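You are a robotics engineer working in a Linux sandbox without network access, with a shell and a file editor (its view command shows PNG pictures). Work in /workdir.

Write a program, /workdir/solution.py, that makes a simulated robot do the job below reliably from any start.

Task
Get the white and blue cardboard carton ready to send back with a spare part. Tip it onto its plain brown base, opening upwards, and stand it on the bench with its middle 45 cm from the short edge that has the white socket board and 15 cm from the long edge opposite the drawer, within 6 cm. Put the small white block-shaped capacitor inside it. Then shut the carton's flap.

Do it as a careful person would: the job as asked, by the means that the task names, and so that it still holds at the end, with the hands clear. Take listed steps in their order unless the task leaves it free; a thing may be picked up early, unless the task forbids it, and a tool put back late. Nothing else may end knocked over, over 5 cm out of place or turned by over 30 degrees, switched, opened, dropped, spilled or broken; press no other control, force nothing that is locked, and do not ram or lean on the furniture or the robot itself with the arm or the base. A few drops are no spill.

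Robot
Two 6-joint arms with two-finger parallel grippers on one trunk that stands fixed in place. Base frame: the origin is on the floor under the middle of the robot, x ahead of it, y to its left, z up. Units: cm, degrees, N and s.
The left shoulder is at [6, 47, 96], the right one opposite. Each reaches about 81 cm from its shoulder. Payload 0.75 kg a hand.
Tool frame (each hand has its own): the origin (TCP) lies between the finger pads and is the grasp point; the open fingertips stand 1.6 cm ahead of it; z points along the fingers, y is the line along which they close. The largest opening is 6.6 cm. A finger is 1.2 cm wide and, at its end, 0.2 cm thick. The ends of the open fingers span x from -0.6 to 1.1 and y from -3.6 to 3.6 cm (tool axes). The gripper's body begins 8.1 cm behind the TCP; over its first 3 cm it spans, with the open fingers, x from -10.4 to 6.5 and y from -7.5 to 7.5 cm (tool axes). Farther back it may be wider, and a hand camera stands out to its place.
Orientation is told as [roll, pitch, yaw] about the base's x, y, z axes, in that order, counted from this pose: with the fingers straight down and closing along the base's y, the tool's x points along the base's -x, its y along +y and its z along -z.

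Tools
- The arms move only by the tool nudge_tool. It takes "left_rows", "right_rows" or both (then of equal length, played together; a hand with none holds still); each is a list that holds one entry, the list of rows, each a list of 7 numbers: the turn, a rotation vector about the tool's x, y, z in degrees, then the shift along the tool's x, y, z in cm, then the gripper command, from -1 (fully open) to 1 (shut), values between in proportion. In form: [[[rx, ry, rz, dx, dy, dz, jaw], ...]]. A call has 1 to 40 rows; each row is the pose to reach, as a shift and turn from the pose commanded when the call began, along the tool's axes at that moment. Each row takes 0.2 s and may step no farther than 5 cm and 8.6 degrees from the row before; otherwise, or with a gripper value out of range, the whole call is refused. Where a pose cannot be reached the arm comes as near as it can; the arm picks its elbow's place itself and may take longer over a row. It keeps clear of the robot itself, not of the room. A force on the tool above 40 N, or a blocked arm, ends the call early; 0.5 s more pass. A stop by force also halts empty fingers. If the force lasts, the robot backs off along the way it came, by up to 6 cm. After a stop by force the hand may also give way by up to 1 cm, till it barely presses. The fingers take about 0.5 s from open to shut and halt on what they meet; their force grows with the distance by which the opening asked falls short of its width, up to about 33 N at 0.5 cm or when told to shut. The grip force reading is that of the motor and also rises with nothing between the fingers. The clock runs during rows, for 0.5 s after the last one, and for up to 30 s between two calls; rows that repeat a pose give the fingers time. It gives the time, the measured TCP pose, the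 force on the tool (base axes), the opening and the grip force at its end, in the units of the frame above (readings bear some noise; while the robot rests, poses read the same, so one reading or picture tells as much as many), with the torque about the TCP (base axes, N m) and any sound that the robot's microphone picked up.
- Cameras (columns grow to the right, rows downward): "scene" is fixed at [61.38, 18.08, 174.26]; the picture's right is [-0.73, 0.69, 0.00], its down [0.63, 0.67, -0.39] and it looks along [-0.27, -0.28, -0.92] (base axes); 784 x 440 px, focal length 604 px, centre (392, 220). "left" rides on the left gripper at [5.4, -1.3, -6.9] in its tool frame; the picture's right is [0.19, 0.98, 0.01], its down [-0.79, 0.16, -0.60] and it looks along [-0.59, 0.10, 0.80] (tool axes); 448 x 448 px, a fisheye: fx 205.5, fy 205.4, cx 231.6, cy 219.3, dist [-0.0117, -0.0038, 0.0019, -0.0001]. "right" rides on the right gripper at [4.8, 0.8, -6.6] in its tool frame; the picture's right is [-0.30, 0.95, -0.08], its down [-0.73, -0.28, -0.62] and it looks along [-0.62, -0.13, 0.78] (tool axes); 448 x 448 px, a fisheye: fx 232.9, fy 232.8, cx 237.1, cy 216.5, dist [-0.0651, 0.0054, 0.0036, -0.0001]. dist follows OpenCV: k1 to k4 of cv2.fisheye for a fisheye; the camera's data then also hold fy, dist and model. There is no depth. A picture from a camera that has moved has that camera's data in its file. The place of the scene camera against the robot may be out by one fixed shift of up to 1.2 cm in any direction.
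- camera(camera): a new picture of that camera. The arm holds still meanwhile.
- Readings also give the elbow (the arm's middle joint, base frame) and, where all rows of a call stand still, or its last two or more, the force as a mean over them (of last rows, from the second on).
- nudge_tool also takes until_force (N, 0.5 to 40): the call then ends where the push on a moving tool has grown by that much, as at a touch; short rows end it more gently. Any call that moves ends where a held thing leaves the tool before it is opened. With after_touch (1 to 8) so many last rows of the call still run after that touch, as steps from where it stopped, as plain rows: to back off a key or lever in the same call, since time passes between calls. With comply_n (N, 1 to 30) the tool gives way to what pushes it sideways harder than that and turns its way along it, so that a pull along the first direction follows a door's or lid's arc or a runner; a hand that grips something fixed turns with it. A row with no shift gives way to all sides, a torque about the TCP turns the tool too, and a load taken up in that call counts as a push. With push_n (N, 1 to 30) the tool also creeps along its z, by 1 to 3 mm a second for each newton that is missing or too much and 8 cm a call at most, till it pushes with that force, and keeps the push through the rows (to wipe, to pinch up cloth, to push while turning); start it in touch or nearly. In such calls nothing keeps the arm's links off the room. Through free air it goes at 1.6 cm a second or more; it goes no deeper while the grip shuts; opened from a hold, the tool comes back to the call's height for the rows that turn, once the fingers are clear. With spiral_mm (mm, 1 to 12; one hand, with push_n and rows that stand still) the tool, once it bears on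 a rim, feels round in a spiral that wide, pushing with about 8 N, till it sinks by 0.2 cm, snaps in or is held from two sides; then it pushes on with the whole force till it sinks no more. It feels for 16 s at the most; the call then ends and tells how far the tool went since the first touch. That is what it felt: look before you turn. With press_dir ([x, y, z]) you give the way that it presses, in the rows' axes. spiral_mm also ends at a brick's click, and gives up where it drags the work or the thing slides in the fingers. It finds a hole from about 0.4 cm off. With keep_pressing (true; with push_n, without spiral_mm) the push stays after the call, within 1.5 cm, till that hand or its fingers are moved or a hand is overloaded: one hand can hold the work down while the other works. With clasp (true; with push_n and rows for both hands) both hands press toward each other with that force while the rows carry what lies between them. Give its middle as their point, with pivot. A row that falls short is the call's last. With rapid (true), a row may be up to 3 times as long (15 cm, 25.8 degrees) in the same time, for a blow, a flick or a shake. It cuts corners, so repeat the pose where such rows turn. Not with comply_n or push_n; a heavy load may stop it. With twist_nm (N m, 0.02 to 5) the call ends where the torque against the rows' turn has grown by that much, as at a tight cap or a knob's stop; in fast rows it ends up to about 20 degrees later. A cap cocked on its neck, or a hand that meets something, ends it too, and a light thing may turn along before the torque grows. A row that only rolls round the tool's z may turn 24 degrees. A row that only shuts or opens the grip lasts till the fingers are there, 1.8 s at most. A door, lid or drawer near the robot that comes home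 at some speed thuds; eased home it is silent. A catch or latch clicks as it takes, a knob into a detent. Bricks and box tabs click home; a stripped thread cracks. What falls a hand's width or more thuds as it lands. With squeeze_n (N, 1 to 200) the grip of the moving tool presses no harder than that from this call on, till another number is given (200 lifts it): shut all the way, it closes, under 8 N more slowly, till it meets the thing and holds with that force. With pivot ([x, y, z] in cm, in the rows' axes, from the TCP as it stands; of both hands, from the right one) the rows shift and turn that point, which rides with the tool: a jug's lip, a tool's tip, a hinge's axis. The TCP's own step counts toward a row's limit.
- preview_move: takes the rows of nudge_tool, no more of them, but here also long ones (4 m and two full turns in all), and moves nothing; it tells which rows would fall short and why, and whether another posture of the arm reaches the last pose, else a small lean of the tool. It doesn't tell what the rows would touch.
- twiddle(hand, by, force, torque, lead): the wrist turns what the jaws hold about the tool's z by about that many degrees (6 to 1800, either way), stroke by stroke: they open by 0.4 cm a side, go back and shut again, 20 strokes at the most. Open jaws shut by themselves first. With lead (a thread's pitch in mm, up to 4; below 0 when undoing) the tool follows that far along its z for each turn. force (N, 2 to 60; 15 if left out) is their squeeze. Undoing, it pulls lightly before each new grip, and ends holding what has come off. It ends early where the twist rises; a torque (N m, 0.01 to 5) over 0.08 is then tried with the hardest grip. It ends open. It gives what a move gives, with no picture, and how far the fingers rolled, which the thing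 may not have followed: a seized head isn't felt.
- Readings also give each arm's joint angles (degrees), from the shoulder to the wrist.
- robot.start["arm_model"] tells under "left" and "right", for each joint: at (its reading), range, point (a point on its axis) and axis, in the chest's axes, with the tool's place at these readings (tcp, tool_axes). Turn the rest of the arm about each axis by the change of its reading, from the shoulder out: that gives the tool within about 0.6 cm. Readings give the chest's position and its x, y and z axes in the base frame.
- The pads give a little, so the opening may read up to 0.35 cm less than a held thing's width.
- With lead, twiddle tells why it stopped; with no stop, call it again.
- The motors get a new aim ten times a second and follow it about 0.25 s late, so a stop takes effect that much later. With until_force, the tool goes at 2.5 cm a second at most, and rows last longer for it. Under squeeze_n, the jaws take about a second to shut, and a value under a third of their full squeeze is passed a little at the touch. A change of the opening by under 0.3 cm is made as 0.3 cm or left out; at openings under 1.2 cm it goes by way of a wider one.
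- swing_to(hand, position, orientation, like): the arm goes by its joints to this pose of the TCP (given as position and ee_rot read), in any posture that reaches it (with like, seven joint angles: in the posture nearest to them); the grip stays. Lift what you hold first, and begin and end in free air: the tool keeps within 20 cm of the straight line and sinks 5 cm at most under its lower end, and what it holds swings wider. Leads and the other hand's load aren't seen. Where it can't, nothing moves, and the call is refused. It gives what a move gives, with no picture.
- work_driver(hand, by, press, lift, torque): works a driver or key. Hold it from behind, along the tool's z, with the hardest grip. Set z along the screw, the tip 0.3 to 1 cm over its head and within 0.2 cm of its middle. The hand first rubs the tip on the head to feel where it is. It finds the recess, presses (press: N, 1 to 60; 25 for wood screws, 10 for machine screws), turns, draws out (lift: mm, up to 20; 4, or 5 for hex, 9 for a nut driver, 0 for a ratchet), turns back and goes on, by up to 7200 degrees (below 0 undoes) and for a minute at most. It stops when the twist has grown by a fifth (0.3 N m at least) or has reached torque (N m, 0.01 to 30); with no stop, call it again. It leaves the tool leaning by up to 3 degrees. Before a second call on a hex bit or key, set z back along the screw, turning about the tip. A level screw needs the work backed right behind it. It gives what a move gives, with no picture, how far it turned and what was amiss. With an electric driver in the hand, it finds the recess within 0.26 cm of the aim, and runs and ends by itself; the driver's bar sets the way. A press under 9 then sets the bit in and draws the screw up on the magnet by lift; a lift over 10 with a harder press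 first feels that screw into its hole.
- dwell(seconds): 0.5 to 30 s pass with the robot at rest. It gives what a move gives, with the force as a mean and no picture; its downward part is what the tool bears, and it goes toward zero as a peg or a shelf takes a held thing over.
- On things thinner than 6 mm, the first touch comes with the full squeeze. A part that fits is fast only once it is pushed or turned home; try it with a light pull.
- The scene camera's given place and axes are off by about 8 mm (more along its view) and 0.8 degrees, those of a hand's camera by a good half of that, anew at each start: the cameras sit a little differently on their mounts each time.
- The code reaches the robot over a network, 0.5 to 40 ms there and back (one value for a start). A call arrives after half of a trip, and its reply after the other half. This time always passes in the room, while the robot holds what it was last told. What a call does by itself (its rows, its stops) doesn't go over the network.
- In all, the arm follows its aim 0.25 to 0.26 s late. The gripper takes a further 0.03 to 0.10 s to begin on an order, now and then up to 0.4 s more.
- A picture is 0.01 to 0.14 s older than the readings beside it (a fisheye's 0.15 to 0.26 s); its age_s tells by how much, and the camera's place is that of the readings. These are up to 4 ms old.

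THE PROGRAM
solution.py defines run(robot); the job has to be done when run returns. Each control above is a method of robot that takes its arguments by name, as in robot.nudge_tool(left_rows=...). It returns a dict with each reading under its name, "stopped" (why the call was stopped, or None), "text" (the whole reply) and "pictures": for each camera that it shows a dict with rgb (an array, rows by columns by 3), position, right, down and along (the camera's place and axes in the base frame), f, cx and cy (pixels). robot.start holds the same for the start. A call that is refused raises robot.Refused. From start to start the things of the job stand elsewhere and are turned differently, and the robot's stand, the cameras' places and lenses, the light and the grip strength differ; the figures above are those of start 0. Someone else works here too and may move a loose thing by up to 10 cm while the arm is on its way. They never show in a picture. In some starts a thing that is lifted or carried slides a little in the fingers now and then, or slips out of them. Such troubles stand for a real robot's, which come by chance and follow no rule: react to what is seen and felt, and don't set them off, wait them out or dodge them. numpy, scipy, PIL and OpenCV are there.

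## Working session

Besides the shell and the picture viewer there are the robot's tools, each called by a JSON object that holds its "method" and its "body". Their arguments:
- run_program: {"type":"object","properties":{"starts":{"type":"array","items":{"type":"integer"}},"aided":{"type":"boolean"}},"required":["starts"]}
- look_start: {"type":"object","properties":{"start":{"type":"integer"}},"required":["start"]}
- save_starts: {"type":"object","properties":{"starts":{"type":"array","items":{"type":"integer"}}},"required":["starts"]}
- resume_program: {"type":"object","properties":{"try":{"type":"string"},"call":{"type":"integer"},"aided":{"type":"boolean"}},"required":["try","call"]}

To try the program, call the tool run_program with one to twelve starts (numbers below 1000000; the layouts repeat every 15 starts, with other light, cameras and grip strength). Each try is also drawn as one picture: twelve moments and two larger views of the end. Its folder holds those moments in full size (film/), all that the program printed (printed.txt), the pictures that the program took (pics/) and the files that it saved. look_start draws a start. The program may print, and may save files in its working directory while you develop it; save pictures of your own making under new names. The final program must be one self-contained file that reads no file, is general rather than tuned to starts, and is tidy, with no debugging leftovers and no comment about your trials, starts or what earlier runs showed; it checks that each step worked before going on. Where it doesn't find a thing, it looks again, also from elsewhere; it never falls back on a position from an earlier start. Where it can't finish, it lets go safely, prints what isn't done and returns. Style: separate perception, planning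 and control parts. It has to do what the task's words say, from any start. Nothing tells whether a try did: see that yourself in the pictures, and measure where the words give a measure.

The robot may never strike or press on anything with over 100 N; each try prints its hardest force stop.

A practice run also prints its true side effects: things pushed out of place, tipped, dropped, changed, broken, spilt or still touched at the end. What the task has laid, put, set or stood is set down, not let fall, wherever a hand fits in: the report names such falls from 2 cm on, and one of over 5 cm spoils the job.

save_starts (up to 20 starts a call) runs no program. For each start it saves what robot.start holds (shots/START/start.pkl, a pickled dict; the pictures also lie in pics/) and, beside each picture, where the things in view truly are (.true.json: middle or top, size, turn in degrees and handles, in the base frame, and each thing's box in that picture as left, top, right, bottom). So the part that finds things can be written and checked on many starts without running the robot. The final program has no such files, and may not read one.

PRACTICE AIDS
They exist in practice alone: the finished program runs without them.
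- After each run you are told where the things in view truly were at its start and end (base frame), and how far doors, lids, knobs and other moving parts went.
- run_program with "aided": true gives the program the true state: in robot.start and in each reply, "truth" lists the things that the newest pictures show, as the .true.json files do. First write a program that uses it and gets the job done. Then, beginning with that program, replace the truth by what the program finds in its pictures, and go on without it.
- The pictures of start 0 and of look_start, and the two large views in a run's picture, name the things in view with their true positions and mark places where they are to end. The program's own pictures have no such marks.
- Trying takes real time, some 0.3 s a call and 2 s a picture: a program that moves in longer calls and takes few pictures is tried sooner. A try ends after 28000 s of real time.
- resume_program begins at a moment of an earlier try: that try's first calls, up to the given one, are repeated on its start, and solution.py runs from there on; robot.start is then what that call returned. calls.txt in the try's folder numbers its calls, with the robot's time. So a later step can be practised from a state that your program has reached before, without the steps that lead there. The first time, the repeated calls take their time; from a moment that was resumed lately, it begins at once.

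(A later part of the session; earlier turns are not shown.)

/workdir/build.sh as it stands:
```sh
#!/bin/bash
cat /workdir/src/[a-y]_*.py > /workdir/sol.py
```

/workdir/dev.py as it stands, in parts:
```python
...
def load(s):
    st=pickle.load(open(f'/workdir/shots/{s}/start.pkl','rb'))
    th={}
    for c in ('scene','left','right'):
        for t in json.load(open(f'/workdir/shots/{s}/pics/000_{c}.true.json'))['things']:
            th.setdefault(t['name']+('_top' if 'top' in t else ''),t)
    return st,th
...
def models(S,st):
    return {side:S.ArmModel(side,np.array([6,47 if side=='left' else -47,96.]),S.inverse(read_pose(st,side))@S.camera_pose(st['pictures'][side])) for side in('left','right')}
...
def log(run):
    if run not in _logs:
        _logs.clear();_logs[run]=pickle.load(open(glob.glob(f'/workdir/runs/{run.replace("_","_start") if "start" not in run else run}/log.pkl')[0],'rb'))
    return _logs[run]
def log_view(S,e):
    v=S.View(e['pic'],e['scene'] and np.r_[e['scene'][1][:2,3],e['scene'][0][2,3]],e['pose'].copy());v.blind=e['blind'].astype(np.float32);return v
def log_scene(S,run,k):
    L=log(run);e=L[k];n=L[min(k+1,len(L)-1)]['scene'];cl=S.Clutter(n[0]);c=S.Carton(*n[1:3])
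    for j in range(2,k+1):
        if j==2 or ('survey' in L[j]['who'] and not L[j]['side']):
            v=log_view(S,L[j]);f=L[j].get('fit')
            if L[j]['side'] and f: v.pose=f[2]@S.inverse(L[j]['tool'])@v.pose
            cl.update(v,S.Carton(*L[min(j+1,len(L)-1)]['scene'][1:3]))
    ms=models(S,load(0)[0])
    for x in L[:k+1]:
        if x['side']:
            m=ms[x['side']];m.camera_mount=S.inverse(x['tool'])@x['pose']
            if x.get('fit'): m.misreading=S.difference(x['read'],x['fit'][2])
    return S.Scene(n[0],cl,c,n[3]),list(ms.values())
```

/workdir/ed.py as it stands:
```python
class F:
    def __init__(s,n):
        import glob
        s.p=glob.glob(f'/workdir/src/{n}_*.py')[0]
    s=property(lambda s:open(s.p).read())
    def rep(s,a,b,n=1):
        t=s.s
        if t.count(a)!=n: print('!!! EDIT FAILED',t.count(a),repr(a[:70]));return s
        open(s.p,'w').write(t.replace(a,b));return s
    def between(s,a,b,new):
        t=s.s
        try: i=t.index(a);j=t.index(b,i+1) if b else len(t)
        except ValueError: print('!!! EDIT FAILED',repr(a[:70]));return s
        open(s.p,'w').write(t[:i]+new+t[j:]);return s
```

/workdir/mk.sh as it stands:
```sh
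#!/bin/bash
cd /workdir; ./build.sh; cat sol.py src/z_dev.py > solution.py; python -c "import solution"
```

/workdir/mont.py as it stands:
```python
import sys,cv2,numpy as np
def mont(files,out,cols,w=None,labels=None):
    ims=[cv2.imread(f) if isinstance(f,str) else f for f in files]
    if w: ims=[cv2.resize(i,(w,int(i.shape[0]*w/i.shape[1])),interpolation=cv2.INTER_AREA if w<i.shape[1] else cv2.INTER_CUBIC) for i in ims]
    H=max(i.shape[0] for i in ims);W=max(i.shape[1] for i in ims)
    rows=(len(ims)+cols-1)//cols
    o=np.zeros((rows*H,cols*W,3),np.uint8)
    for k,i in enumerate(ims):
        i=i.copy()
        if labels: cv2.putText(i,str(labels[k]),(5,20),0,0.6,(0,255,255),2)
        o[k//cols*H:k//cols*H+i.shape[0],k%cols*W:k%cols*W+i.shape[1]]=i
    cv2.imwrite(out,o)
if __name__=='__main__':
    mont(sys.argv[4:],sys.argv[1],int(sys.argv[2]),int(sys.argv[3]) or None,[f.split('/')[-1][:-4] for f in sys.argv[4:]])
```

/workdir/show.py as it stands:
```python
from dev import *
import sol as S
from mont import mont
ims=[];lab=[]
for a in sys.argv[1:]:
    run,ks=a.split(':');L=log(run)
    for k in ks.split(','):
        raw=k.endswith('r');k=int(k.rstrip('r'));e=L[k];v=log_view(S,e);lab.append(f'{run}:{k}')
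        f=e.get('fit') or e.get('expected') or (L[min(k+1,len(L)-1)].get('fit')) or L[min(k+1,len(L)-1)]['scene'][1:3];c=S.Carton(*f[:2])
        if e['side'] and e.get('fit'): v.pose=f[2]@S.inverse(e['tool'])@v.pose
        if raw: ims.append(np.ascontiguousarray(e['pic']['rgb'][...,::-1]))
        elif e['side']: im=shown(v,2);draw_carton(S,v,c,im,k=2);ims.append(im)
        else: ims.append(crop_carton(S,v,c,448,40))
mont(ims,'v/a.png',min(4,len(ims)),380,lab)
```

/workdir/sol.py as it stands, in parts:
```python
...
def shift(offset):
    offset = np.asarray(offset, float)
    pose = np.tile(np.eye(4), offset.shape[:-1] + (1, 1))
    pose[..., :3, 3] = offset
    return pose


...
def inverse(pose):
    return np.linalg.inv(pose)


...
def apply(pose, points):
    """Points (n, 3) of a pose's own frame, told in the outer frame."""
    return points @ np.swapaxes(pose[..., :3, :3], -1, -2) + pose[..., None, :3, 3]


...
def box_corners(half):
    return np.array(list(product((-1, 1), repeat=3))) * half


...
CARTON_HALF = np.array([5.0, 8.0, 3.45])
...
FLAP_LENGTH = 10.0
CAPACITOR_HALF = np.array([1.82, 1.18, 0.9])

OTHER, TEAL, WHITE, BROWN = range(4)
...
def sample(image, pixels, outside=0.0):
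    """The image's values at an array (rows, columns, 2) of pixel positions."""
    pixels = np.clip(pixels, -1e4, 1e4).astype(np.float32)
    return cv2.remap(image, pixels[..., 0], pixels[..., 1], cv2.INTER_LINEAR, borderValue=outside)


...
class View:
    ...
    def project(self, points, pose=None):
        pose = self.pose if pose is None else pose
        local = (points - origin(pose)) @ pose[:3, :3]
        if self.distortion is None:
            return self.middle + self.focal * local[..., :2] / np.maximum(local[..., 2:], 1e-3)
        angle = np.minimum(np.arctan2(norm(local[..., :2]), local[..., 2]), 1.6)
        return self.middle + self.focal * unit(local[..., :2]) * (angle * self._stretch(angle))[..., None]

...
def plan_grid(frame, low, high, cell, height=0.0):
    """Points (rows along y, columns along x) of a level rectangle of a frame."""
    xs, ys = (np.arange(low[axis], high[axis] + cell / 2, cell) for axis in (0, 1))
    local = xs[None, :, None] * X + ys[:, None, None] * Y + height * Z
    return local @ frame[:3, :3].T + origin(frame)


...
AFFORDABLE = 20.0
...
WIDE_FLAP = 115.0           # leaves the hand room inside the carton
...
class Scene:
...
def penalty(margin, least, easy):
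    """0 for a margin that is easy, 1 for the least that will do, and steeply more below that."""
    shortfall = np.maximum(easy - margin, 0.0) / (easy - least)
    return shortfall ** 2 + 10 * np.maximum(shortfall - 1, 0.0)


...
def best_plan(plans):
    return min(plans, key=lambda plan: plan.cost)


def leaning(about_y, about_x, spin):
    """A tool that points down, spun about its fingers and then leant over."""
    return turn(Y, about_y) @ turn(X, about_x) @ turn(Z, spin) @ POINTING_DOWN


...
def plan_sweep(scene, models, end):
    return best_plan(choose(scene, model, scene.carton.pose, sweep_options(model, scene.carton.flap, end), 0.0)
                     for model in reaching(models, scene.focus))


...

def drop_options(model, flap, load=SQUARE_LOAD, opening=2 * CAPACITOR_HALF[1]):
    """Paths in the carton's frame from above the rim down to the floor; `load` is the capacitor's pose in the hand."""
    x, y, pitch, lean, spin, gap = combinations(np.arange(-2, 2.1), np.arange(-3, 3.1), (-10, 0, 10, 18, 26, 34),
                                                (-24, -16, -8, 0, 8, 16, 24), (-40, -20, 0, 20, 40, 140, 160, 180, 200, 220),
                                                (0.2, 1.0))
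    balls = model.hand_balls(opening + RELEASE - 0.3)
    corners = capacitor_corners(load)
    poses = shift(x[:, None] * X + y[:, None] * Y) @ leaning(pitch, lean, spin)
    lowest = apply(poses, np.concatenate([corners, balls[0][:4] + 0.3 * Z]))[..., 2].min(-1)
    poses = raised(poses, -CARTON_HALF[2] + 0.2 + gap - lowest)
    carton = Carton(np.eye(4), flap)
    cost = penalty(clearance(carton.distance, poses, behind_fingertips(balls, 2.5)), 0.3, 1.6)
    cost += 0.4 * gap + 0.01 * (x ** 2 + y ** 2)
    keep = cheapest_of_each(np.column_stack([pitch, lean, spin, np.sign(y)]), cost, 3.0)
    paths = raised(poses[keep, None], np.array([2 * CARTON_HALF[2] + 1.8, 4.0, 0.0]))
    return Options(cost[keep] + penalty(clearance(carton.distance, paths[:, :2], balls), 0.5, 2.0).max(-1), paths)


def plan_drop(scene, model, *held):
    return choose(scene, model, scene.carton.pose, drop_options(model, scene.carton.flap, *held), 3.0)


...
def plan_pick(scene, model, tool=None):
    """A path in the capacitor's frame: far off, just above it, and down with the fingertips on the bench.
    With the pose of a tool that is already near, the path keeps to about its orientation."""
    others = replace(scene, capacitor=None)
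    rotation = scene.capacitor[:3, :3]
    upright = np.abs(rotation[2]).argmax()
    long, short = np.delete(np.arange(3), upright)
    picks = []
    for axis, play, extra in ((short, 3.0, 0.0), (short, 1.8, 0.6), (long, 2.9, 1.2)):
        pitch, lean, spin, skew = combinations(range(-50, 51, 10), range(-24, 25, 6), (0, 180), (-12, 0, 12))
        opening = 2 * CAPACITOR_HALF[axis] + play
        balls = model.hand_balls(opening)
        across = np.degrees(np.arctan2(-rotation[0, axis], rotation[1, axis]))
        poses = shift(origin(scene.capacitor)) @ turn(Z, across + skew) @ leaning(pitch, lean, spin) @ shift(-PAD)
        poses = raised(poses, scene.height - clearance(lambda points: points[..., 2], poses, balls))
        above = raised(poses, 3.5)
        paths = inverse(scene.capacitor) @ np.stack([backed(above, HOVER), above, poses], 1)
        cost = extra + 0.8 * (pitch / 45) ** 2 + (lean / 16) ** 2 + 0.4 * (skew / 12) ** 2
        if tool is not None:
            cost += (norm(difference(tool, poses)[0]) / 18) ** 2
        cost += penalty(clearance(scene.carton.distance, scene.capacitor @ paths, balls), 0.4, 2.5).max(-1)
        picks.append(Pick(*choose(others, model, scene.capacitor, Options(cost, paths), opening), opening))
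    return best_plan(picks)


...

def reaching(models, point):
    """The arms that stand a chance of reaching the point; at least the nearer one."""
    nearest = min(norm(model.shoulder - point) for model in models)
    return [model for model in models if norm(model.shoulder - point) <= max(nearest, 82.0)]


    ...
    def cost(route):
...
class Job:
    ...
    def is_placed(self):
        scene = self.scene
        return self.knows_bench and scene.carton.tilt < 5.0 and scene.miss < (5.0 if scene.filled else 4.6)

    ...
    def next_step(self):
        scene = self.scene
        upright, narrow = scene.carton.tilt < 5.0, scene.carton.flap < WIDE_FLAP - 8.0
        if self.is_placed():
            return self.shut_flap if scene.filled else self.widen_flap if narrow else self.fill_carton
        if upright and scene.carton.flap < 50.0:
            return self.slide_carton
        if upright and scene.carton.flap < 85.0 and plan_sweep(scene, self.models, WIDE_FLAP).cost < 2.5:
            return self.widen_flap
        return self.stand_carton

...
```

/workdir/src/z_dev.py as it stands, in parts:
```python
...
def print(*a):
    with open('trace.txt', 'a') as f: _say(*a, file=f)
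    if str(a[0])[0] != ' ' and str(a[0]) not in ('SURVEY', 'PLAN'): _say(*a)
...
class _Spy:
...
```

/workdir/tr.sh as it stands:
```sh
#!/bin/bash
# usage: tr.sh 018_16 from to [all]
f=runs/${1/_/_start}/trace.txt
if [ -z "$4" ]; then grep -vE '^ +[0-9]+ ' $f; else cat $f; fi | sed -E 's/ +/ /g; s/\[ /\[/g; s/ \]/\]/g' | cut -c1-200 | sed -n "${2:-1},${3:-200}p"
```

```bash
cd /workdir && cat src/d_capacitor.py; grep -hE '^  (cap|gauge) ' runs/02[5-9]*/trace.txt runs/03*/trace.txt | python -c "
import sys,re,collections
C=collections.Counter()
for l in sys.stdin:
    m=re.match(r'\s+(\w+) \d+ ([\d.-]+) (\w+).*err \[(.*)\] yaw (-?\d+) tilt (\d+)',l)
    if not m: continue
    e=[float(x) for x in m[4].split()]
    if float(m[2])>0.9 and abs(e[0])+abs(e[1])<4: C[m[1],m[3],abs(int(m[5]))<45,int(m[6])<20]+=1
print(C)"
```

```text
# ======================================================================================
# Perception: the capacitor
# ======================================================================================

INK_CELL, INK_REACH = 0.04, 60


def _label_ink():
    """The print on the capacitor's top as an image, with rows along its y and columns along its x."""
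    ink = np.zeros((2 * INK_REACH + 1,) * 2, np.float32)
    for word, left, right, middle in (("2.5", -1.3, -0.06, 0.5), ("uF", 0.21, 1.3, 0.5),
                                      ("440", -1.18, 0.35, -0.5), ("V", 0.6, 1.18, -0.5)):
        sheet = cv2.putText(np.zeros((100, 200), np.uint8), word, (20, 70), cv2.FONT_HERSHEY_SIMPLEX, 2, 1, 9)
        x, y, width, height = cv2.boundingRect(sheet)
        x0, x1, y0, y1 = (round(at / INK_CELL) + INK_REACH for at in (left, right, middle - 0.31, middle + 0.31))
        ink[y0:y1 + 1, x0:x1 + 1] = cv2.resize(sheet[y:y + height, x:x + width][::-1].astype(np.float32),
                                               (x1 + 1 - x0, y1 + 1 - y0), interpolation=cv2.INTER_AREA)
    return ink


LABEL_INK = _label_ink()
Sighting = namedtuple("Sighting", "score pose legible")


def cream_likelihood(colour, cell):
    """Per cell of a plan, how much it looks like the capacitor's warm white, print included."""
    lightness, warmth, _ = tints(colour)
    on_top = (lightness > 0.6) & (np.abs(warmth) < 0.2)
    warmth = blurred(warmth, 1.0) - (np.median(warmth[on_top]) if on_top.any() else 0.0)
    unprinted = tints(cv2.morphologyEx(colour, cv2.MORPH_CLOSE, disc(max(round(0.25 / cell), 1))))
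    return (ramp(warmth, 0.025, 0.07) * ramp(unprinted[0], 0.4, 0.6) * ramp(unprinted[1], 0.36, 0.27)
            * ramp(np.abs(unprinted[2]), 0.09, 0.05)).astype(np.float32)


def match_capacitor(view, grid, allowed, yaws, rest):
    """The best sighting of a capacitor whose top lies in the level grid, at a cell that is allowed.
    Its score has a part for the outline and a part for the top face, printed or blank."""
    def mean_over(image, weights):
        return cv2.filter2D(image, -1, (weights / np.abs(weights).sum()).astype(np.float32))

    across, down = grid[0, 1] - grid[0, 0], grid[1, 0] - grid[0, 0]
    cell, height, printed = norm(across), 2 * np.abs(rest[2, :3]) @ CAPACITOR_HALF, rest[2, 2] > 0.5
    steps = np.arange(-round(3.8 / cell), round(3.8 / cell) + 1)
    around = steps[None, :, None] * across + steps[:, None, None] * down
    to_eye = view.eye - grid.mean((0, 1))
    foot = to_eye * (1, 1, 0) * height / (to_eye[2] + height)    # where its underside shows in the grid
    blur = max(0.7 * norm(to_eye) / view.focal[0], 0.8 * cell)
    colour = sample(view.colour, view.project(grid))
    cream, lightness = cream_likelihood(colour, cell), blurred(colour[..., 2], 0.6)
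    label = blurred(LABEL_INK, blur / INK_CELL)
    best = Sighting(-np.inf, None, False)
    for yaw in yaws:
        pose = turn(Z, yaw) @ rest
        local, slant = around @ pose[:3, :3], foot @ pose[:3, :3]
        outside = np.min([box_distance(local - part * slant, -CAPACITOR_HALF, CAPACITOR_HALF) for part in (0, 0.5, 1)], 0)
        outline = mean_over(cream, 1.0 * (outside < 0)) - 1.5 * mean_over(cream, 1.0 * ((outside > blur) & (outside < 1.0)))
        top = box_distance(local, -CAPACITOR_HALF, CAPACITOR_HALF) < -0.15
        mean = mean_over(lightness, 1.0 * top)
        spread = np.sqrt(np.maximum(mean_over(lightness ** 2, 1.0 * top) - mean ** 2, 0))
        if printed:
            ink = sample(label, local[..., :2] / INK_CELL + INK_REACH)
            ink = (ink - ink[top].mean()) * top
            likeness = -mean_over(lightness, ink) * np.abs(ink[top]).mean() / ink[top].std() / np.hypot(spread, 0.02)
            face = ramp(likeness, 0.3, 0.95) * 1.2
        else:
            face = 0.5 * ramp(spread / (mean + 0.01), 0.07, 0.03) * ramp(mean, 0.8, 0.95)
        score = np.where(allowed, outline + face, -1.0)
        at = np.unravel_index(score.argmax(), score.shape)
        if score[at] > best.score:
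            best = Sighting(score[at], shift(grid[at] - height / 2 * Z) @ pose, printed and face[at] > 0.5)
    return best


CAPACITOR_RESTS = (np.eye(4), turn(X, 180), turn(X, 90), turn(Y, 90))
LIKELY_SCORE, CERTAIN_SCORE = 0.8, 1.0


def find_capacitor(view, bench, carton, frame, low, high, ruled_out=()):
    """The best sighting of the capacitor on the bench, within a rectangle of a frame that lies on it."""
    sightings = []
    for rest in CAPACITOR_RESTS:
        grid = plan_grid(frame, low, high, 0.14 if view.is_close else 0.2, 2 * np.abs(rest[2, :3]) @ CAPACITOR_HALF)
        allowed = ~grown(hidden(view, carton, grid), 4) & (apply(inverse(bench), grid)[..., :2].min(2) > -1.0)
        for place in ruled_out:
            allowed &= norm((grid - place)[..., :2]) > 2.5
        sightings.append(match_capacitor(view, grid, allowed, range(0, 360 if rest[2, 2] > 0.5 else 180, 12), rest))
        if sightings[-1].legible and sightings[-1].score > CERTAIN_SCORE:
            break
    return max(sightings, key=lambda sighting: sighting.score)


def gauge_capacitor(view, sighting):
    """Refines a close sighting. How large the capacitor looks tells how far along the line of sight it is."""
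    top = origin(sighting.pose) + np.abs(sighting.pose[2, :3]) @ CAPACITOR_HALF * Z
    rest = shift(-origin(sighting.pose)) @ sighting.pose
    options = []
    for rise in np.arange(-2.1, 2.2, 0.3):
        grid = plan_grid(shift(view.on_level(view.project(top), top[2] + rise)), (-4.5, -4.5), (4.5, 4.5), 0.1)
        option = match_capacitor(view, grid, norm(grid - grid.mean((0, 1))) < 0.7, (-6, -3, 0, 3, 6), rest)
        options.append((option.score - 0.01 * rise ** 2, option))
    return max(options, key=lambda option: option[0])[1]


def shows_filling(view, carton):
    """Whether something pale, and not too small for the capacitor, is seen on the carton's brown floor."""
    cell = 0.15
    floor = plan_grid(carton.pose, 0.45 - CARTON_HALF, CARTON_HALF - 0.45, cell, 0.2 - CARTON_HALF[2])
    pixels = view.project(floor)
    in_sight = (PAINTS[carton.trace(view.eye, unit(floor - view.eye))[0]] == BROWN) & (sample(view.blind, pixels, 1.0) < 0.1)
    in_sight = ~grown(~in_sight, 4)
    if not in_sight.any():
        return False
    colour = blurred(sample(view.colour, pixels), 1.0)
    blue = colour[..., 2]
    pale = (colour.min(2) > 0.62 * colour.max(2)) & (blue > 1.6 * np.percentile(blue[in_sight], 40))
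    return opened(closed(pale & in_sight, 2), 3).sum() * cell ** 2 > 2.5
Counter({('cap', 'True', True, True): 330, ('gauge', 'True', True, True): 123, ('cap', 'False', True, True): 6, ('cap', 'False', False, False): 5, ('gauge', 'False', False, False): 4, ('gauge', 'False', True, True): 1, ('cap', 'False', False, True): 1, ('gauge', 'True', False, True): 1})
```

```bash
cd /workdir && cat > t31.py <<'E'
from dev import *
import sol as S
from mont import mont
ims=[];lab=[]
for run in ('031_243','031_242','030_233','030_231'):
    L=log(run)
    ks=[k for k,e in enumerate(L) if 'check_capacitor' in e['who']]
    e=L[ks[-1]];v=log_view(S,e);cap=e['scene'][3]
    g=S.plan_grid(cap,(-4.5,-3),(3,3),0.02,0.0)
    im=(np.clip(S.sample(e['pic']['rgb'].astype(np.float32),v.project(g)),0,255)).astype(np.uint8)[...,::-1].copy()
    for x in range(-4,3): cv2.line(im,(int((x+4.5)/.02),0),(int((x+4.5)/.02),12),(0,0,255),1)
    cv2.circle(im,(225,150),3,(0,0,255),-1)
    ims.append(im);lab.append(run)
mont(ims,'v/a.png',4,375,lab)
E
python t31.py
```

```text
(no output)
```

View /workdir/v/a.png

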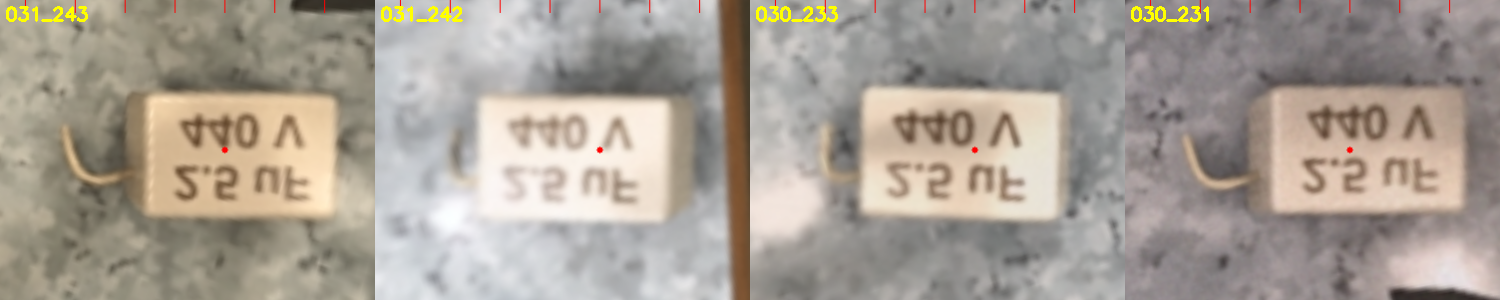

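```bash
cd /workdir && cp z_extra.base src/z_extra.txt && python - <<'E'
from ed import *
F('a').rep('''CAPACITOR_HALF = np.array([1.82, 1.18, 0.9])
''','''CAPACITOR_HALF = np.array([1.82, 1.18, 0.9])        # x runs with the print on its top
CAPACITOR_LEAD = np.array([[-3.5, -0.6, 0.0], [-3.2, 0.6, 0.0]])
''')
F('e').rep('''    cost += 0.4 * gap + 0.01 * (x ** 2 + y ** 2)
''','''    cost += penalty((CARTON_HALF - np.abs(apply(poses, load_extremes(load))))[..., :2].min((-1, -2)), 0.5, 1.8)
    cost += 0.4 * gap + 0.01 * (x ** 2 + y ** 2)
''').rep('''def drop_options(''','''def load_extremes(load):
    """The held capacitor's corners and its stiff lead, which may be at either end unless the print was seen."""
    ends = (1,) if load[2, 2] < -0.5 else (1, -1)
    return apply(load, np.vstack([box_corners(CAPACITOR_HALF)] + [end * CAPACITOR_LEAD for end in ends]))


def drop_options(''')
E
./build.sh; cat > t32.py <<'E'
from dev import *
import sol as S, time
np.set_printoptions(precision=1,suppress=True,linewidth=200)
L=log('031_243');e=[e for e in L if 'lay_in' in e['who'] and e['side']][0]
print(open('dev.py').read()[open('dev.py').read().index('def log_scene'):][:900])
E
python t32.py
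```

```text
def log_scene(S,run,k):
    L=log(run);e=L[k];n=L[min(k+1,len(L)-1)]['scene'];cl=S.Clutter(n[0]);c=S.Carton(*n[1:3])
    for j in range(2,k+1):
        if j==2 or ('survey' in L[j]['who'] and not L[j]['side']):
            v=log_view(S,L[j]);f=L[j].get('fit')
            if L[j]['side'] and f: v.pose=f[2]@S.inverse(L[j]['tool'])@v.pose
            cl.update(v,S.Carton(*L[min(j+1,len(L)-1)]['scene'][1:3]))
    ms=models(S,load(0)[0])
    for x in L[:k+1]:
        if x['side']:
            m=ms[x['side']];m.camera_mount=S.inverse(x['tool'])@x['pose']
            if x.get('fit'): m.misreading=S.difference(x['read'],x['fit'][2])
    return S.Scene(n[0],cl,c,n[3]),list(ms.values())
```

```bash
cd /workdir && cat > t32.py <<'E'
from dev import *
import sol as S, time
np.set_printoptions(precision=1,suppress=True,linewidth=200)
ms=models(S,load(0)[0])
for side in ('left','right'):
  m=ms[side]
  for flap in (108,115,130):
    for spin in (0,180):
        o=[]
        for pitch in (-30,0,30):
            ld=S.inverse(S.leaning(pitch,0.0,spin)@S.shift(-S.PAD))
            t=time.time();op=S.drop_options(m,flap,ld);b=op.cost.argmin();p=op.paths[b,-1]
            o.append(f"{op.cost[b]:.2f} n{(op.cost<1.5).sum()} z{p[:3,2]} x{p[:2,0]} p{p[:2,3]}")
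        print(side[0],flap,spin,'lead',np.sign(S.apply(ld,S.CAPACITOR_LEAD)[0,0]),' | '.join(o))
print(time.time()-t)
E
python t32.py | sed -E 's/ +/ /g; s/\[ /\[/g'
```

```text
l 108 0 lead 1.0 0.47 n146 z[-0.4 -0.3 -0.9] x[-0.9 -0. ] p[-1. -2.] | 0.88 n70 z[-0.3 -0.3 -0.9] x[-1. -0.] p[0. 1.] | 0.89 n83 z[-0.6 0.1 -0.8] x[0.8 -0. ] p[-2. 0.]
l 108 180 lead -1.0 0.50 n111 z[-0.4 0. -0.9] x[-0.9 0. ] p[-1. 0.] | 0.55 n84 z[-0.4 0. -0.9] x[-0.9 0. ] p[-1. 0.] | 0.41 n144 z[-0.4 0. -0.9] x[-0.9 0. ] p[-1. 0.]
l 115 0 lead 1.0 0.39 n269 z[-0.3 -0.3 -0.9] x[-1. -0.] p[0. 0.] | 0.76 n142 z[-0.4 0.1 -0.9] x[0.9 -0. ] p[-1. 0.] | 0.63 n171 z[-0.4 0.3 -0.9] x[0.9 -0. ] p[-1. 0.]
l 115 180 lead -1.0 0.42 n223 z[-0.3 -0.1 -0.9] x[-1. -0.] p[-1. 0.] | 0.40 n172 z[-0.3 -0.1 -0.9] x[-1. -0.] p[-1. 0.] | 0.24 n243 z[-0.3 -0.1 -0.9] x[-1. -0.] p[-1. 0.]
l 130 0 lead 1.0 0.08 n503 z[-0.2 0. -1. ] x[-1. 0.] p[0. 0.] | 0.31 n323 z[-0.3 0. -1. ] x[1. -0.] p[-1. 0.] | 0.16 n432 z[-0.3 0. -1. ] x[1. -0.] p[-1. 0.]
l 130 180 lead -1.0 0.11 n487 z[-0.2 0. -1. ] x[-1. 0.] p[0. 0.] | 0.13 n327 z[-0.2 -0.1 -1. ] x[-1. -0.] p[0. 0.] | 0.08 n444 z[-0.2 0. -1. ] x[-1. 0.] p[0. 0.]
r 108 0 lead 1.0 0.39 n224 z[-0.3 -0.3 -0.9] x[-1. -0.] p[0. 0.] | 0.77 n107 z[-0.3 -0.3 -0.9] x[-1. -0.] p[0. 1.] | 0.78 n120 z[-0.2 -0.4 -0.9] x[-1. -0.] p[1. 0.]
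r 108 180 lead -1.0 0.49 n161 z[-0.4 0. -0.9] x[-0.9 0. ] p[-1. 0.] | 0.52 n131 z[-0.3 -0.3 -0.9] x[-1. -0.] p[0. 1.] | 0.39 n214 z[-0.4 0. -0.9] x[-0.9 0. ] p[-1. 0.]
r 115 0 lead 1.0 0.14 n339 z[-0.2 0.1 -1. ] x[-1. 0.] p[0. 0.] | 0.62 n178 z[-0.2 0.1 -1. ] x[-1. 0.] p[0. 0.] | 0.42 n211 z[-0.2 0.1 -1. ] x[-1. 0.] p[0. 0.]
r 115 180 lead -1.0 0.21 n270 z[-0.3 0.1 -0.9] x[-1. 0.] p[-1. 0.] | 0.21 n192 z[-0.3 0.1 -0.9] x[-1. 0.] p[-1. 0.] | 0.13 n312 z[-0.3 0. -1. ] x[-1. 0.] p[-1. 0.]
r 130 0 lead 1.0 0.08 n525 z[-0.2 0. -1. ] x[-1. 0.] p[0. 0.] | 0.43 n350 z[-0.2 -0.1 -1. ] x[-1. -0.] p[0. 0.] | 0.16 n456 z[0. 0.1 -1. ] x[-1. 0.] p[1. 0.]
r 130 180 lead -1.0 0.11 n493 z[-0.2 0. -1. ] x[-1. 0.] p[0. 0.] | 0.13 n358 z[-0.2 -0.1 -1. ] x[-1. -0.] p[0. 0.] | 0.08 n453 z[-0.2 0. -1. ] x[-1. 0.] p[0. 0.]
0.41697192192077637
```

```bash
cd /workdir && python - <<'E'
from ed import *
F('e').rep('''        cost = extra + 0.8 * (pitch / 45) ** 2 + (lean / 16) ** 2 + 0.4 * (skew / 12) ** 2
''','''        cost = extra + 0.8 * (pitch / 45) ** 2 + (lean / 16) ** 2 + 0.4 * (skew / 12) ** 2
        cost += 0.35 * (paths[:, 2, 0, 0] < 0)      # a lead on the camera's side has less room in the carton
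''').rep('''def reaching(models, point):''','''def onward_cost(scene, models):
    """What the harder of filling and shutting costs with the carton where it stands."""
    if scene.filled:
        return plan_sweep(scene, models, 0.0).cost
    scene = replace(scene, carton=replace(scene.carton, flap=max(scene.carton.flap, WIDE_FLAP)), capacitor=None)
    return max(plan_sweep(scene, models, 0.0).cost, best_plan(plan_drop(scene, model) for model in models).cost)


def reaching(models, point):''')
F('g').rep('''        if self.is_placed():
            return self.shut''','''        if self.is_placed() and onward_cost(scene, self.models) < AFFORDABLE:
            return self.shut''')
E
cat >> src/z_extra.txt <<'E'
_ST = dict(n=0)
_nt = _Spy.nudge_tool
def _slip(s, **k):
    who = [f.name for f in _tb.extract_stack()]
    key = list(k)[0]; R = k[key][0]
    if _ST['n'] == 0 and 'stand_carton' in who and 'approach_carton' not in who and 'close_in' not in who and len(R) > 12 and R[0][6] == 1.0:
        _ST['n'] = 1
        m = max(2, int(len(R) * np.random.default_rng().uniform(.15, .95))); print('FORCED SLIP at', m, 'of', len(R))
        R = R[:min(m, 33)]; R = R + [R[-1][:6] + [0.3]] * 4 + [R[-1][:6] + [1.0]] * 3
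        l = dict(_nt(s, **{key: [R]})); l['stopped'] = 'the held thing left the tool'
        return l
    return _nt(s, **k)
_Spy.nudge_tool = _slip
E
./mk.sh
```

```text
(no output)
```

{"method": "run_program", "body": {"starts": [246,247,248,249,251,252,253,254], "aided": true}}

```text
start 246: the program ran to its end; ended at 330 s after 189 calls; force stops 0; side effects: none; picture: runs/032_start246/film.png
truly, at the start (base frame, cm): torch carton middle [52.0, 2.7, 81.2], turned 54.0 degrees; bench back strip top [80.6, -25.5, 75.3], turned 141.0 degrees; fan capacitor middle [47.1, -5.6, 76.2], turned 179.0 degrees; torch carton top [49.5, 4.8, 81.2], turned 54.0 degrees; carton flap middle [58.5, -3.6, 76.6], turned to 87.6 degrees (shut 0.0, open 150.0); plastic cup middle [39.4, 14.6, 79.9], turned 172.0 degrees
truly, at the end (base frame, cm): torch carton middle [62.8, -12.6, 78.8], turned 126.0 degrees; bench back strip top [80.6, -25.5, 75.3], turned 141.0 degrees; torch carton top [62.8, -12.6, 75.5], turned 126.0 degrees; carton flap middle [62.6, -12.2, 82.2], turned to -0.0 degrees (shut 0.0, open 150.0)
truly, parts that move: carton flap turns from 0 (shut) to 150 (open) degrees: 87.6 at the start, -0 to 111.8 on the way, -0 at the end; iron mains switch turns from -12 (shut) to 12 (open) degrees: -12 at the start, -12 to -12 on the way, -12 at the end
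FORCED SLIP at 21 of 32
Setback: the held thing left the tool.
Setback: the capacitor is not where it was seen.
The carton stands packed and shut at its place.
real 351

start 247: the program ran to its end; ended at 281 s after 185 calls; force stops 0; side effects: none; picture: runs/032_start247/film.png
truly, at the start (base frame, cm): torch carton middle [38.9, -32.2, 78.6], turned 94.0 degrees; bench back strip top [39.6, -80.7, 75.2], turned 94.0 degrees; fan capacitor middle [41.3, -43.1, 76.0], turned -160.0 degrees; torch carton top [38.9, -32.2, 75.3], turned 94.0 degrees; carton flap middle [39.1, -36.3, 87.5], turned to 81.7 degrees (shut 0.0, open 150.0); plastic cup middle [36.4, -20.0, 79.7], turned 39.0 degrees; top left small parts cabinet drawer middle [23.1, 89.9, 112.6], slid to 0.0 (shut 0.0, open 12.5); top second small parts cabinet drawer middle [32.8, 90.5, 112.6], slid to 0.0 (shut 0.0, open 12.5); insulating tape middle [48.5, -46.7, 76.1], turned 45.0 degrees
truly, at the end (base frame, cm): torch carton middle [39.0, -60.2, 78.6], turned 35.0 degrees; bench back strip top [39.6, -80.7, 75.2], turned 94.0 degrees; carton flap middle [39.3, -59.9, 82.0], turned to -0.0 degrees (shut 0.0, open 150.0); top left small parts cabinet drawer middle [23.1, 89.9, 112.6], slid to 0.0 (shut 0.0, open 12.5)
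truly, parts that move: carton flap turns from 0 (shut) to 150 (open) degrees: 81.7 at the start, -0 to 138.8 on the way, -0 at the end; top left small parts cabinet drawer slides from 0 (shut) to 125 (open) mm: 0 at the start, 0 to 0 on the way, 0 at the end; top second small parts cabinet drawer slides from 0 (shut) to 125 (open) mm: 0 at the start, 0 to 0 on the way, 0 at the end; iron mains switch turns from -12 (shut) to 12 (open) degrees: -12 at the start, -12 to -12 on the way, -12 at the end
FORCED SLIP at 17 of 26
Setback: the held thing left the tool.
Setback: stopped in row 19 (right hand): the held thing left the tool; the commanded pose is now the measured one.
Setback: stopped in row 7 (right hand): the held thing left the tool; the commanded pose is now the measured one.
The carton stands packed and shut at its place.
real 297

start 248: the program ran to its end; ended at 298 s after 184 calls; force stops 0; side effects: none; picture: runs/032_start248/film.png
truly, at the start (base frame, cm): torch carton middle [46.4, 1.8, 79.6], turned 135.0 degrees; bench back strip top [79.0, -34.2, 76.2], turned 135.0 degrees; fan capacitor middle [47.4, -8.4, 77.1], turned 23.0 degrees; torch carton top [46.4, 1.8, 76.3], turned 135.0 degrees; carton flap middle [49.3, -1.2, 88.5], turned to 81.7 degrees (shut 0.0, open 150.0); plastic cup middle [38.8, 9.8, 80.7], turned 110.0 degrees
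truly, at the end (base frame, cm): torch carton middle [62.9, -18.1, 79.6], turned 107.0 degrees; bench back strip top [79.0, -34.2, 76.2], turned 135.0 degrees; carton flap middle [62.8, -17.6, 83.1], turned to -0.0 degrees (shut 0.0, open 150.0)
truly, parts that move: carton flap turns from 0 (shut) to 150 (open) degrees: 81.7 at the start, -0 to 124.9 on the way, -0 at the end; iron mains switch turns from -12 (shut) to 12 (open) degrees: -12 at the start, -12 to -12 on the way, -12 at the end
FORCED SLIP at 3 of 19
Setback: the held thing left the tool.
The carton stands packed and shut at its place.
real 328

start 249: the program ran to its end; ended at 329 s after 194 calls; force stops 0; side effects: none; picture: runs/032_start249/film.png
truly, at the start (base frame, cm): torch carton middle [55.7, -1.7, 81.2], turned 131.0 degrees; bench back strip top [82.5, -31.4, 76.2], turned 136.0 degrees; fan capacitor middle [42.0, -5.6, 77.1], turned -169.0 degrees; torch carton top [53.6, 0.8, 81.2], turned 131.0 degrees; carton flap middle [61.5, -8.4, 77.7], turned to 75.9 degrees (shut 0.0, open 150.0); plastic cup middle [46.8, 10.2, 80.7], turned 118.0 degrees
truly, at the end (base frame, cm): torch carton middle [65.7, -16.4, 79.6], turned 136.0 degrees; bench back strip top [82.5, -31.4, 76.2], turned 136.0 degrees; fan capacitor middle [65.9, -16.7, 77.2], turned -43.0 degrees; torch carton top [65.7, -16.4, 76.3], turned 136.0 degrees; carton flap middle [65.4, -16.1, 83.1], turned to -0.0 degrees (shut 0.0, open 150.0)
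truly, parts that move: carton flap turns from 0 (shut) to 150 (open) degrees: 75.9 at the start, -0 to 112.1 on the way, -0 at the end; iron mains switch turns from -12 (shut) to 12 (open) degrees: -12 at the start, -12 to -12 on the way, -12 at the end
FORCED SLIP at 13 of 26
Setback: the held thing left the tool.
The carton stands packed and shut at its place.
real 344

start 251: the program ran to its end; ended at 971 s after 314 calls; force stops 0; side effects: torch box was dropped, not set down; picture: runs/032_start251/film.png
truly, at the start (base frame, cm): torch carton middle [54.2, -1.4, 82.1], turned 45.0 degrees; bench back strip top [82.0, -29.9, 76.0], turned 138.0 degrees; fan capacitor middle [48.5, -5.9, 76.9], turned -103.0 degrees; torch carton top [52.0, 1.0, 82.1], turned 45.0 degrees; carton flap middle [59.7, -8.5, 77.7], turned to 85.7 degrees (shut 0.0, open 150.0); plastic cup middle [43.0, 7.9, 80.5], turned 145.0 degrees
truly, at the end (base frame, cm): bench back strip top [82.0, -29.9, 76.0], turned 138.0 degrees; fan capacitor middle [48.5, -5.9, 76.9], turned -103.0 degrees; carton flap middle [3.5, -51.9, 8.6], turned to 17.7 degrees (shut 0.0, open 150.0); plastic cup middle [43.0, 7.9, 80.5], turned 145.0 degrees; fan rotor middle [70.3, 19.5, 77.7], turned -173.0 degrees; insulating tape middle [68.4, 4.2, 77.0], turned 136.0 degrees; iron mains switch middle [59.3, 34.4, 79.4], turned to -12.0 degrees (shut -12.0, open 12.0); iron plug middle [64.0, 39.6, 80.2], turned 138.0 degrees; spirit pad tin middle [76.2, -2.8, 77.0], turned 116.0 degrees; tape roll middle [84.7, 3.2, 78.3], turned 142.0 degrees; iron holder middle [78.1, 39.6, 79.1], turned -159.0 degrees; red screwdriver middle [91.8, 17.8, 76.9], turned 55.0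 degrees; solder tin middle [84.5, 34.3, 76.7], turned 138.0 degrees
truly, parts that move: carton flap turns from 0 (shut) to 150 (open) degrees: 85.7 at the start, 17.7 to 101.4 on the way, 17.7 at the end; iron mains switch turns from -12 (shut) to 12 (open) degrees: -12 at the start, -12 to -12 on the way, -12 at the end
FORCED SLIP at 14 of 32
Setback: the held thing left the tool.
Setback: the carton was not found.
Setback: the carton was not found.
Setback: the carton was not found.
Setback: the carton was not found.
Setback: the carton was not found.
Setback: the carton was not found.
Setback: the carton was not found.
Setback: the carton was not found.
Setback: the carton was not found.
Setback: the carton was not found.
Setback: the carton was not found.
Setback: the carton was not found.
Setback: the carton was not found.
Not done: the carton does not stand at its place; the capacitor is not in the carton; the flap is not shut.
real 933

start 252: the program ran to its end; ended at 908 s after 324 calls; force stops 0; side effects: torch box on the floor; torch box was dropped, not set down; picture: runs/032_start252/film.png
truly, at the start (base frame, cm): torch carton middle [51.0, -2.8, 82.4], turned 3.0 degrees; bench back strip top [50.4, -43.1, 76.5], turned 96.0 degrees; fan capacitor middle [40.3, -4.6, 77.4], turned -61.0 degrees; carton flap middle [50.2, -11.7, 77.8], turned to 88.1 degrees (shut 0.0, open 150.0); plastic cup middle [51.9, 13.3, 81.0], turned 45.0 degrees
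truly, at the end (base frame, cm): torch carton middle [-22.2, -54.7, 6.5], turned 64.0 degrees; bench back strip top [50.4, -43.1, 76.5], turned 96.0 degrees; fan capacitor middle [40.3, -4.6, 77.4], turned -61.0 degrees; torch carton top [-21.2, -52.7, 8.8], turned 64.0 degrees; carton flap middle [-26.8, -64.0, 4.1], turned to 97.9 degrees (shut 0.0, open 150.0); spirit pad tin middle [61.0, -18.5, 77.5], turned 139.0 degrees; insulating tape middle [63.7, -9.4, 77.5], turned 96.0 degrees; plastic cup middle [51.9, 13.3, 81.0], turned 45.0 degrees; fan rotor middle [75.1, 2.3, 78.2], turned 141.0 degrees; tape roll middle [76.2, -23.9, 78.8], turned 115.0 degrees; glass fuse middle [66.6, -40.8, 76.8], turned 167.0 degrees
truly, parts that move: carton flap turns from 0 (shut) to 150 (open) degrees: 88.1 at the start, 88.1 to 128.1 on the way, 97.9 at the end; iron mains switch turns from -12 (shut) to 12 (open) degrees: -12 at the start, -12 to -12 on the way, -12 at the end
FORCED SLIP at 6 of 30
Setback: the held thing left the tool.
Setback: the carton was not found.
Setback: the carton was not found.
Setback: the carton was not found.
Setback: the carton was not found.
Setback: the carton was not found.
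Setback: the carton was not found.
Setback: the carton was not found.
Setback: the carton was not found.
Setback: the carton was not found.
Setback: the carton was not found.
Setback: the carton was not found.
Setback: the carton was not found.
Setback: the carton was not found.
Not done: the carton does not stand at its place; the capacitor is not in the carton; the flap is not shut.
real 766

start 253: the program ran to its end; ended at 287 s after 188 calls; force stops 0; side effects: none; picture: runs/032_start253/film.png
truly, at the start (base frame, cm): torch carton middle [38.0, -38.6, 80.1], turned 86.0 degrees; bench back strip top [39.3, -79.0, 75.1], turned 96.0 degrees; fan capacitor middle [25.6, -46.0, 76.0], turned -101.0 degrees; torch carton top [38.2, -35.4, 80.1], turned 86.0 degrees; carton flap middle [37.4, -47.4, 76.6], turned to 75.6 degrees (shut 0.0, open 150.0); plastic cup middle [38.7, -24.7, 79.6], turned 61.0 degrees; insulating tape middle [49.5, -42.4, 76.0], turned 89.0 degrees; spirit pad tin middle [48.3, -52.0, 76.0], turned 59.0 degrees
truly, at the end (base frame, cm): torch carton middle [38.4, -59.0, 78.5], turned 36.0 degrees; bench back strip top [39.3, -79.0, 75.1], turned 96.0 degrees; carton flap middle [38.7, -58.7, 82.0], turned to -0.0 degrees (shut 0.0, open 150.0)
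truly, parts that move: carton flap turns from 0 (shut) to 150 (open) degrees: 75.6 at the start, -0 to 110.2 on the way, -0 at the end; iron mains switch turns from -12 (shut) to 12 (open) degrees: -12 at the start, -12 to -12 on the way, -12 at the end; top left small parts cabinet drawer slides from 0 (shut) to 125 (open) mm: 0 at the start, 0 to 0 on the way, 0 at the end
FORCED SLIP at 28 of 32
Setback: the held thing left the tool.
Setback: the capacitor is not in the hand.
The carton stands packed and shut at its place.
real 308

start 254: the program ran to its end; ended at 292 s after 174 calls; force stops 0; side effects: none; picture: runs/032_start254/film.png
truly, at the start (base frame, cm): torch carton middle [53.5, -7.6, 81.6], turned 124.0 degrees; bench back strip top [76.8, -39.6, 76.6], turned 130.0 degrees; fan capacitor middle [35.8, -6.4, 77.5], turned -74.0 degrees; torch carton top [51.6, -4.9, 81.6], turned 124.0 degrees; carton flap middle [58.5, -15.1, 76.7], turned to 89.8 degrees (shut 0.0, open 150.0); plastic cup middle [47.9, 7.0, 81.1], turned 88.0 degrees
truly, at the end (base frame, cm): torch carton middle [62.1, -22.3, 80.0], turned 101.0 degrees; bench back strip top [76.8, -39.6, 76.6], turned 130.0 degrees; fan capacitor middle [63.0, -22.5, 77.6], turned -88.0 degrees; carton flap middle [62.1, -21.9, 83.5], turned to -0.0 degrees (shut 0.0, open 150.0)
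truly, parts that move: carton flap turns from 0 (shut) to 150 (open) degrees: 89.8 at the start, -0 to 123.3 on the way, -0 at the end; iron mains switch turns from -12 (shut) to 12 (open) degrees: -12 at the start, -12 to -12 on the way, -12 at the end
FORCED SLIP at 25 of 32
Setback: the held thing left the tool.
Setback: the capacitor is not where it was seen.
The carton stands packed and shut at its place.
real 311
```

```bash
cd /workdir && for r in 032_251 032_252; do ./tr.sh $r 1 400 a | grep -B4 -A11 'FORCED' | cut -c1-190; echo; done; ./tr.sh 032_247 1 400 a | grep -B4 -A4 'Setback: stopped' | cut -c1-150
```

```text
 30 pinch_card.grip r 3 t 62.6 [54.8 -2.3 86.7] F [-17. -9. 8.] w 0.33 g 1.3 
 31 pinch_card.grip r 3 t 63.7 [54.8 -2.3 86.8] F [-13. -7. 8.] w 0.02 g 27.0 
 32 stand_carton.glide r 5 t 65.2 [55.2 -2.9 88.7] F [10. 5. -9.] w 0.02 g 27.0 
 refit 13 [93. 44. 99. 46. 100. 39.] [54.1 -3.7 83.9] tilt 89.3 flap 86.3 | true low 77.9 tilt 89.2 flap 86.5 err [-0. 0.2 -0.1][-0.6 -1.7 -0.] mis [0.6 0.6 1.1] [-0.5 -1.7 0.7]
FORCED SLIP at 14 of 32
 35 stand_carton.glide r 21 t 70.6 [58. -6.7 91.] F [22. 9. -2.] w 0.02 g 26.3 
Setback: the held thing left the tool.
 36 leave_carton.grip r 3 t 71.9 [58. -6.7 91.] F [16. 8. -6.] w 4.03 g 0.1 
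 37 leave_carton.glide r 9 t 74.2 [59.5 -11.4 94.8] F [8. 4. -9.] w 4.03 g 0.7 
 38 give_up_carton.glide r 8 t 76.4 [58.7 -19.4 99.3] F [24. 6. -4.] w 4.03 g 0.5 
 41 go.swing r 20 t 86.8 [35.9 -32.9 113.4] F [12. 2. 4.] w 4.03 g 0.0 heard: thud, thud
 42 go.swing r 19 t 91.1 [17.8 -47.4 119.3] F [6. 2. 10.] w 4.03 g 0.0 
PLAN take a look right 0.1 z [0.4 0.4 -0.8]
 44 go.swing r 18 t 95.8 [43.9 -29.8 114.7] F [-13. -5. -10.] w 4.03 g 0.0 
 45 go.swing r 9 t 98.1 [56.4 -16.7 106.8] F [-21. -12. -10.] w 4.03 g 0.0 
 46 hover_over.grip r 3 t 100.7 [56.5 -16.6 106.8] F [13. 6. 8.] w 6.6 g 0.1 

 28 pinch_card.grip r 3 t 55.6 [53.9 -4. 85.6] F [-8. -3. 5.] w 0.44 g 1.7 
 29 pinch_card.grip r 3 t 56.9 [54. -4. 85.7] F [-6. -3. 4.] w 0.3 g 21.3 
 30 stand_carton.glide r 6 t 58.6 [53.8 -5. 89.4] F [17. 9. -11.] w 0.04 g 20.9 
 refit 13 [98. 76. 100. 77. 93. 17.] [48.9 -2.7 87.9] tilt 89.7 flap 87.9 | true low 79.9 tilt 89.6 flap 88.4 err [0.1 0.4 -0.4][-1. 1.1 0.7] mis [5. 2.7 -3.5] [1.2 0.5 1.8]
FORCED SLIP at 6 of 30
 33 stand_carton.glide r 13 t 62.6 [53.7 -9.7 90.1] F [16. 7. -3.] w 0.04 g 19.8 
Setback: the held thing left the tool.
 34 leave_carton.grip r 3 t 64.0 [53.6 -9.7 90.] F [10. 6. -8.] w 4.03 g 0.4 
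 35 leave_carton.glide r 8 t 66.1 [52.7 -14.9 92.2] F [16. 8. -9.] w 4.03 g 0.2 
 36 give_up_carton.glide r 8 t 68.2 [49.8 -23.3 94.] F [15. 4. -8.] w 4.03 g 0.4 
 38 go.glide r 3 t 72.1 [49.6 -23.2 95.4] F [10. 1. -8.] w 4.03 g 0.6 
 39 go.swing r 24 t 77.5 [18.1 -47.4 119.] F [3. 3. -9.] w 4.03 g 0.1 heard: thud, thud
PLAN take a look right 0.1 z [0.2 -0. -1.]
 41 go.swing r 18 t 82.1 [31.4 -42. 117.7] F [-9. -4. -11.] w 4.03 g 0.0 
 42 go.swing r 20 t 86.6 [48.6 -21.7 108.5] F [-18. -12. -12.] w 4.03 g 0.1 
 43 hover_over.grip r 3 t 88.0 [48.6 -21.8 108.5] F [-18. -13. -12.] w 6.59 g 0.0 

 73 pinch_card.grip r 3 t 116.0 [33.3 -45.8 80.7] F [2. 1. 6.] w 0.0 g 32.3 
 74 stand_carton.glide r 6 t 117.8 [33.2 -46.3 84.4] F [-2. 1. -11.] w 0.0 g 33.4 
 refit 32 [99. 48. 100. 48. 99. 37.] [39.2 -54.5 82.9] tilt 0.6 flap 131.6 | true low 78.7 tilt 0.6 flap 136.0 err [-0.7 -0.9 0.2][1.3 -1.6 0.7] mis [
 77 stand_carton.glide r 19 t 123.3 [36.1 -52.8 84.] F [-1. 0. 0.] w 0.0 g 25.2 stopped in row 19 (right hand): the held thing left the tool
Setback: stopped in row 19 (right hand): the held thing left the tool; the commanded pose is now the measured one.
 78 leave_carton.grip r 3 t 124.6 [36.1 -52.8 84.] F [-1. 0. -0.] w 3.99 g 0.0 
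 79 leave_carton.glide r 8 t 126.8 [35.9 -52.7 89.2] F [-1. 0. -10.] w 3.99 g 0.1 
 80 give_up_carton.glide r 8 t 128.9 [36.3 -52.6 98.2] F [-1. -0. -10.] w 3.99 g 0.1 
 82 go.swing r 12 t 132.2 [18.9 -47.2 118.5] F [2. -3. -10.] w 3.99 g 0.1 
--
 100 take_capacitor.ease_off r 2 t 157.5 [40.9 -43.1 77.] F [8. 1. -4.] w 5.4 g 0.1 
 101 take_capacitor.ease_off r 2 t 158.5 [41.1 -43.1 77.3] F [9. 1. -8.] w 5.4 g 0.1 
 102 take_capacitor.grip r 3 t 159.8 [41.1 -43.2 77.3] F [12. 0. -1.] w 2.31 g 33.1 
 103 take_capacitor.glide r 7 t 162.1 [40.8 -43. 81.2] F [1. -1. 2.] w 0.0 g 25.4 stopped in row 7 (right hand): the held thing left the tool
Setback: stopped in row 7 (right hand): the held thing left the tool; the commanded pose is now the measured one.
 104 give_up_capacitor.grip r 3 t 163.4 [40.8 -43. 81.2] F [2. -0. 1.] w 2.01 g 0.2 
 105 go.glide r 3 t 164.6 [40.6 -43. 81.7] F [2. 1. -9.] w 2.01 g 0.1 
 106 go.swing r 18 t 168.8 [19. -47.1 118.5] F [3. 2. -9.] w 2.01 g 0.0 
 cap 37 1.10 True [41.8 -44.4 76.5] [0. 0. 1.] err [-1. -0.2 0.] yaw 5 tilt 0
```

```bash
cd /workdir && python show.py 032_251:12r,14r,15r 032_252:12r,13r,14r; python - <<'E'
import cv2
im=cv2.imread('/workdir/v/a.png');print(im.shape)
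E
```

```text
(760, 1520, 3)
```

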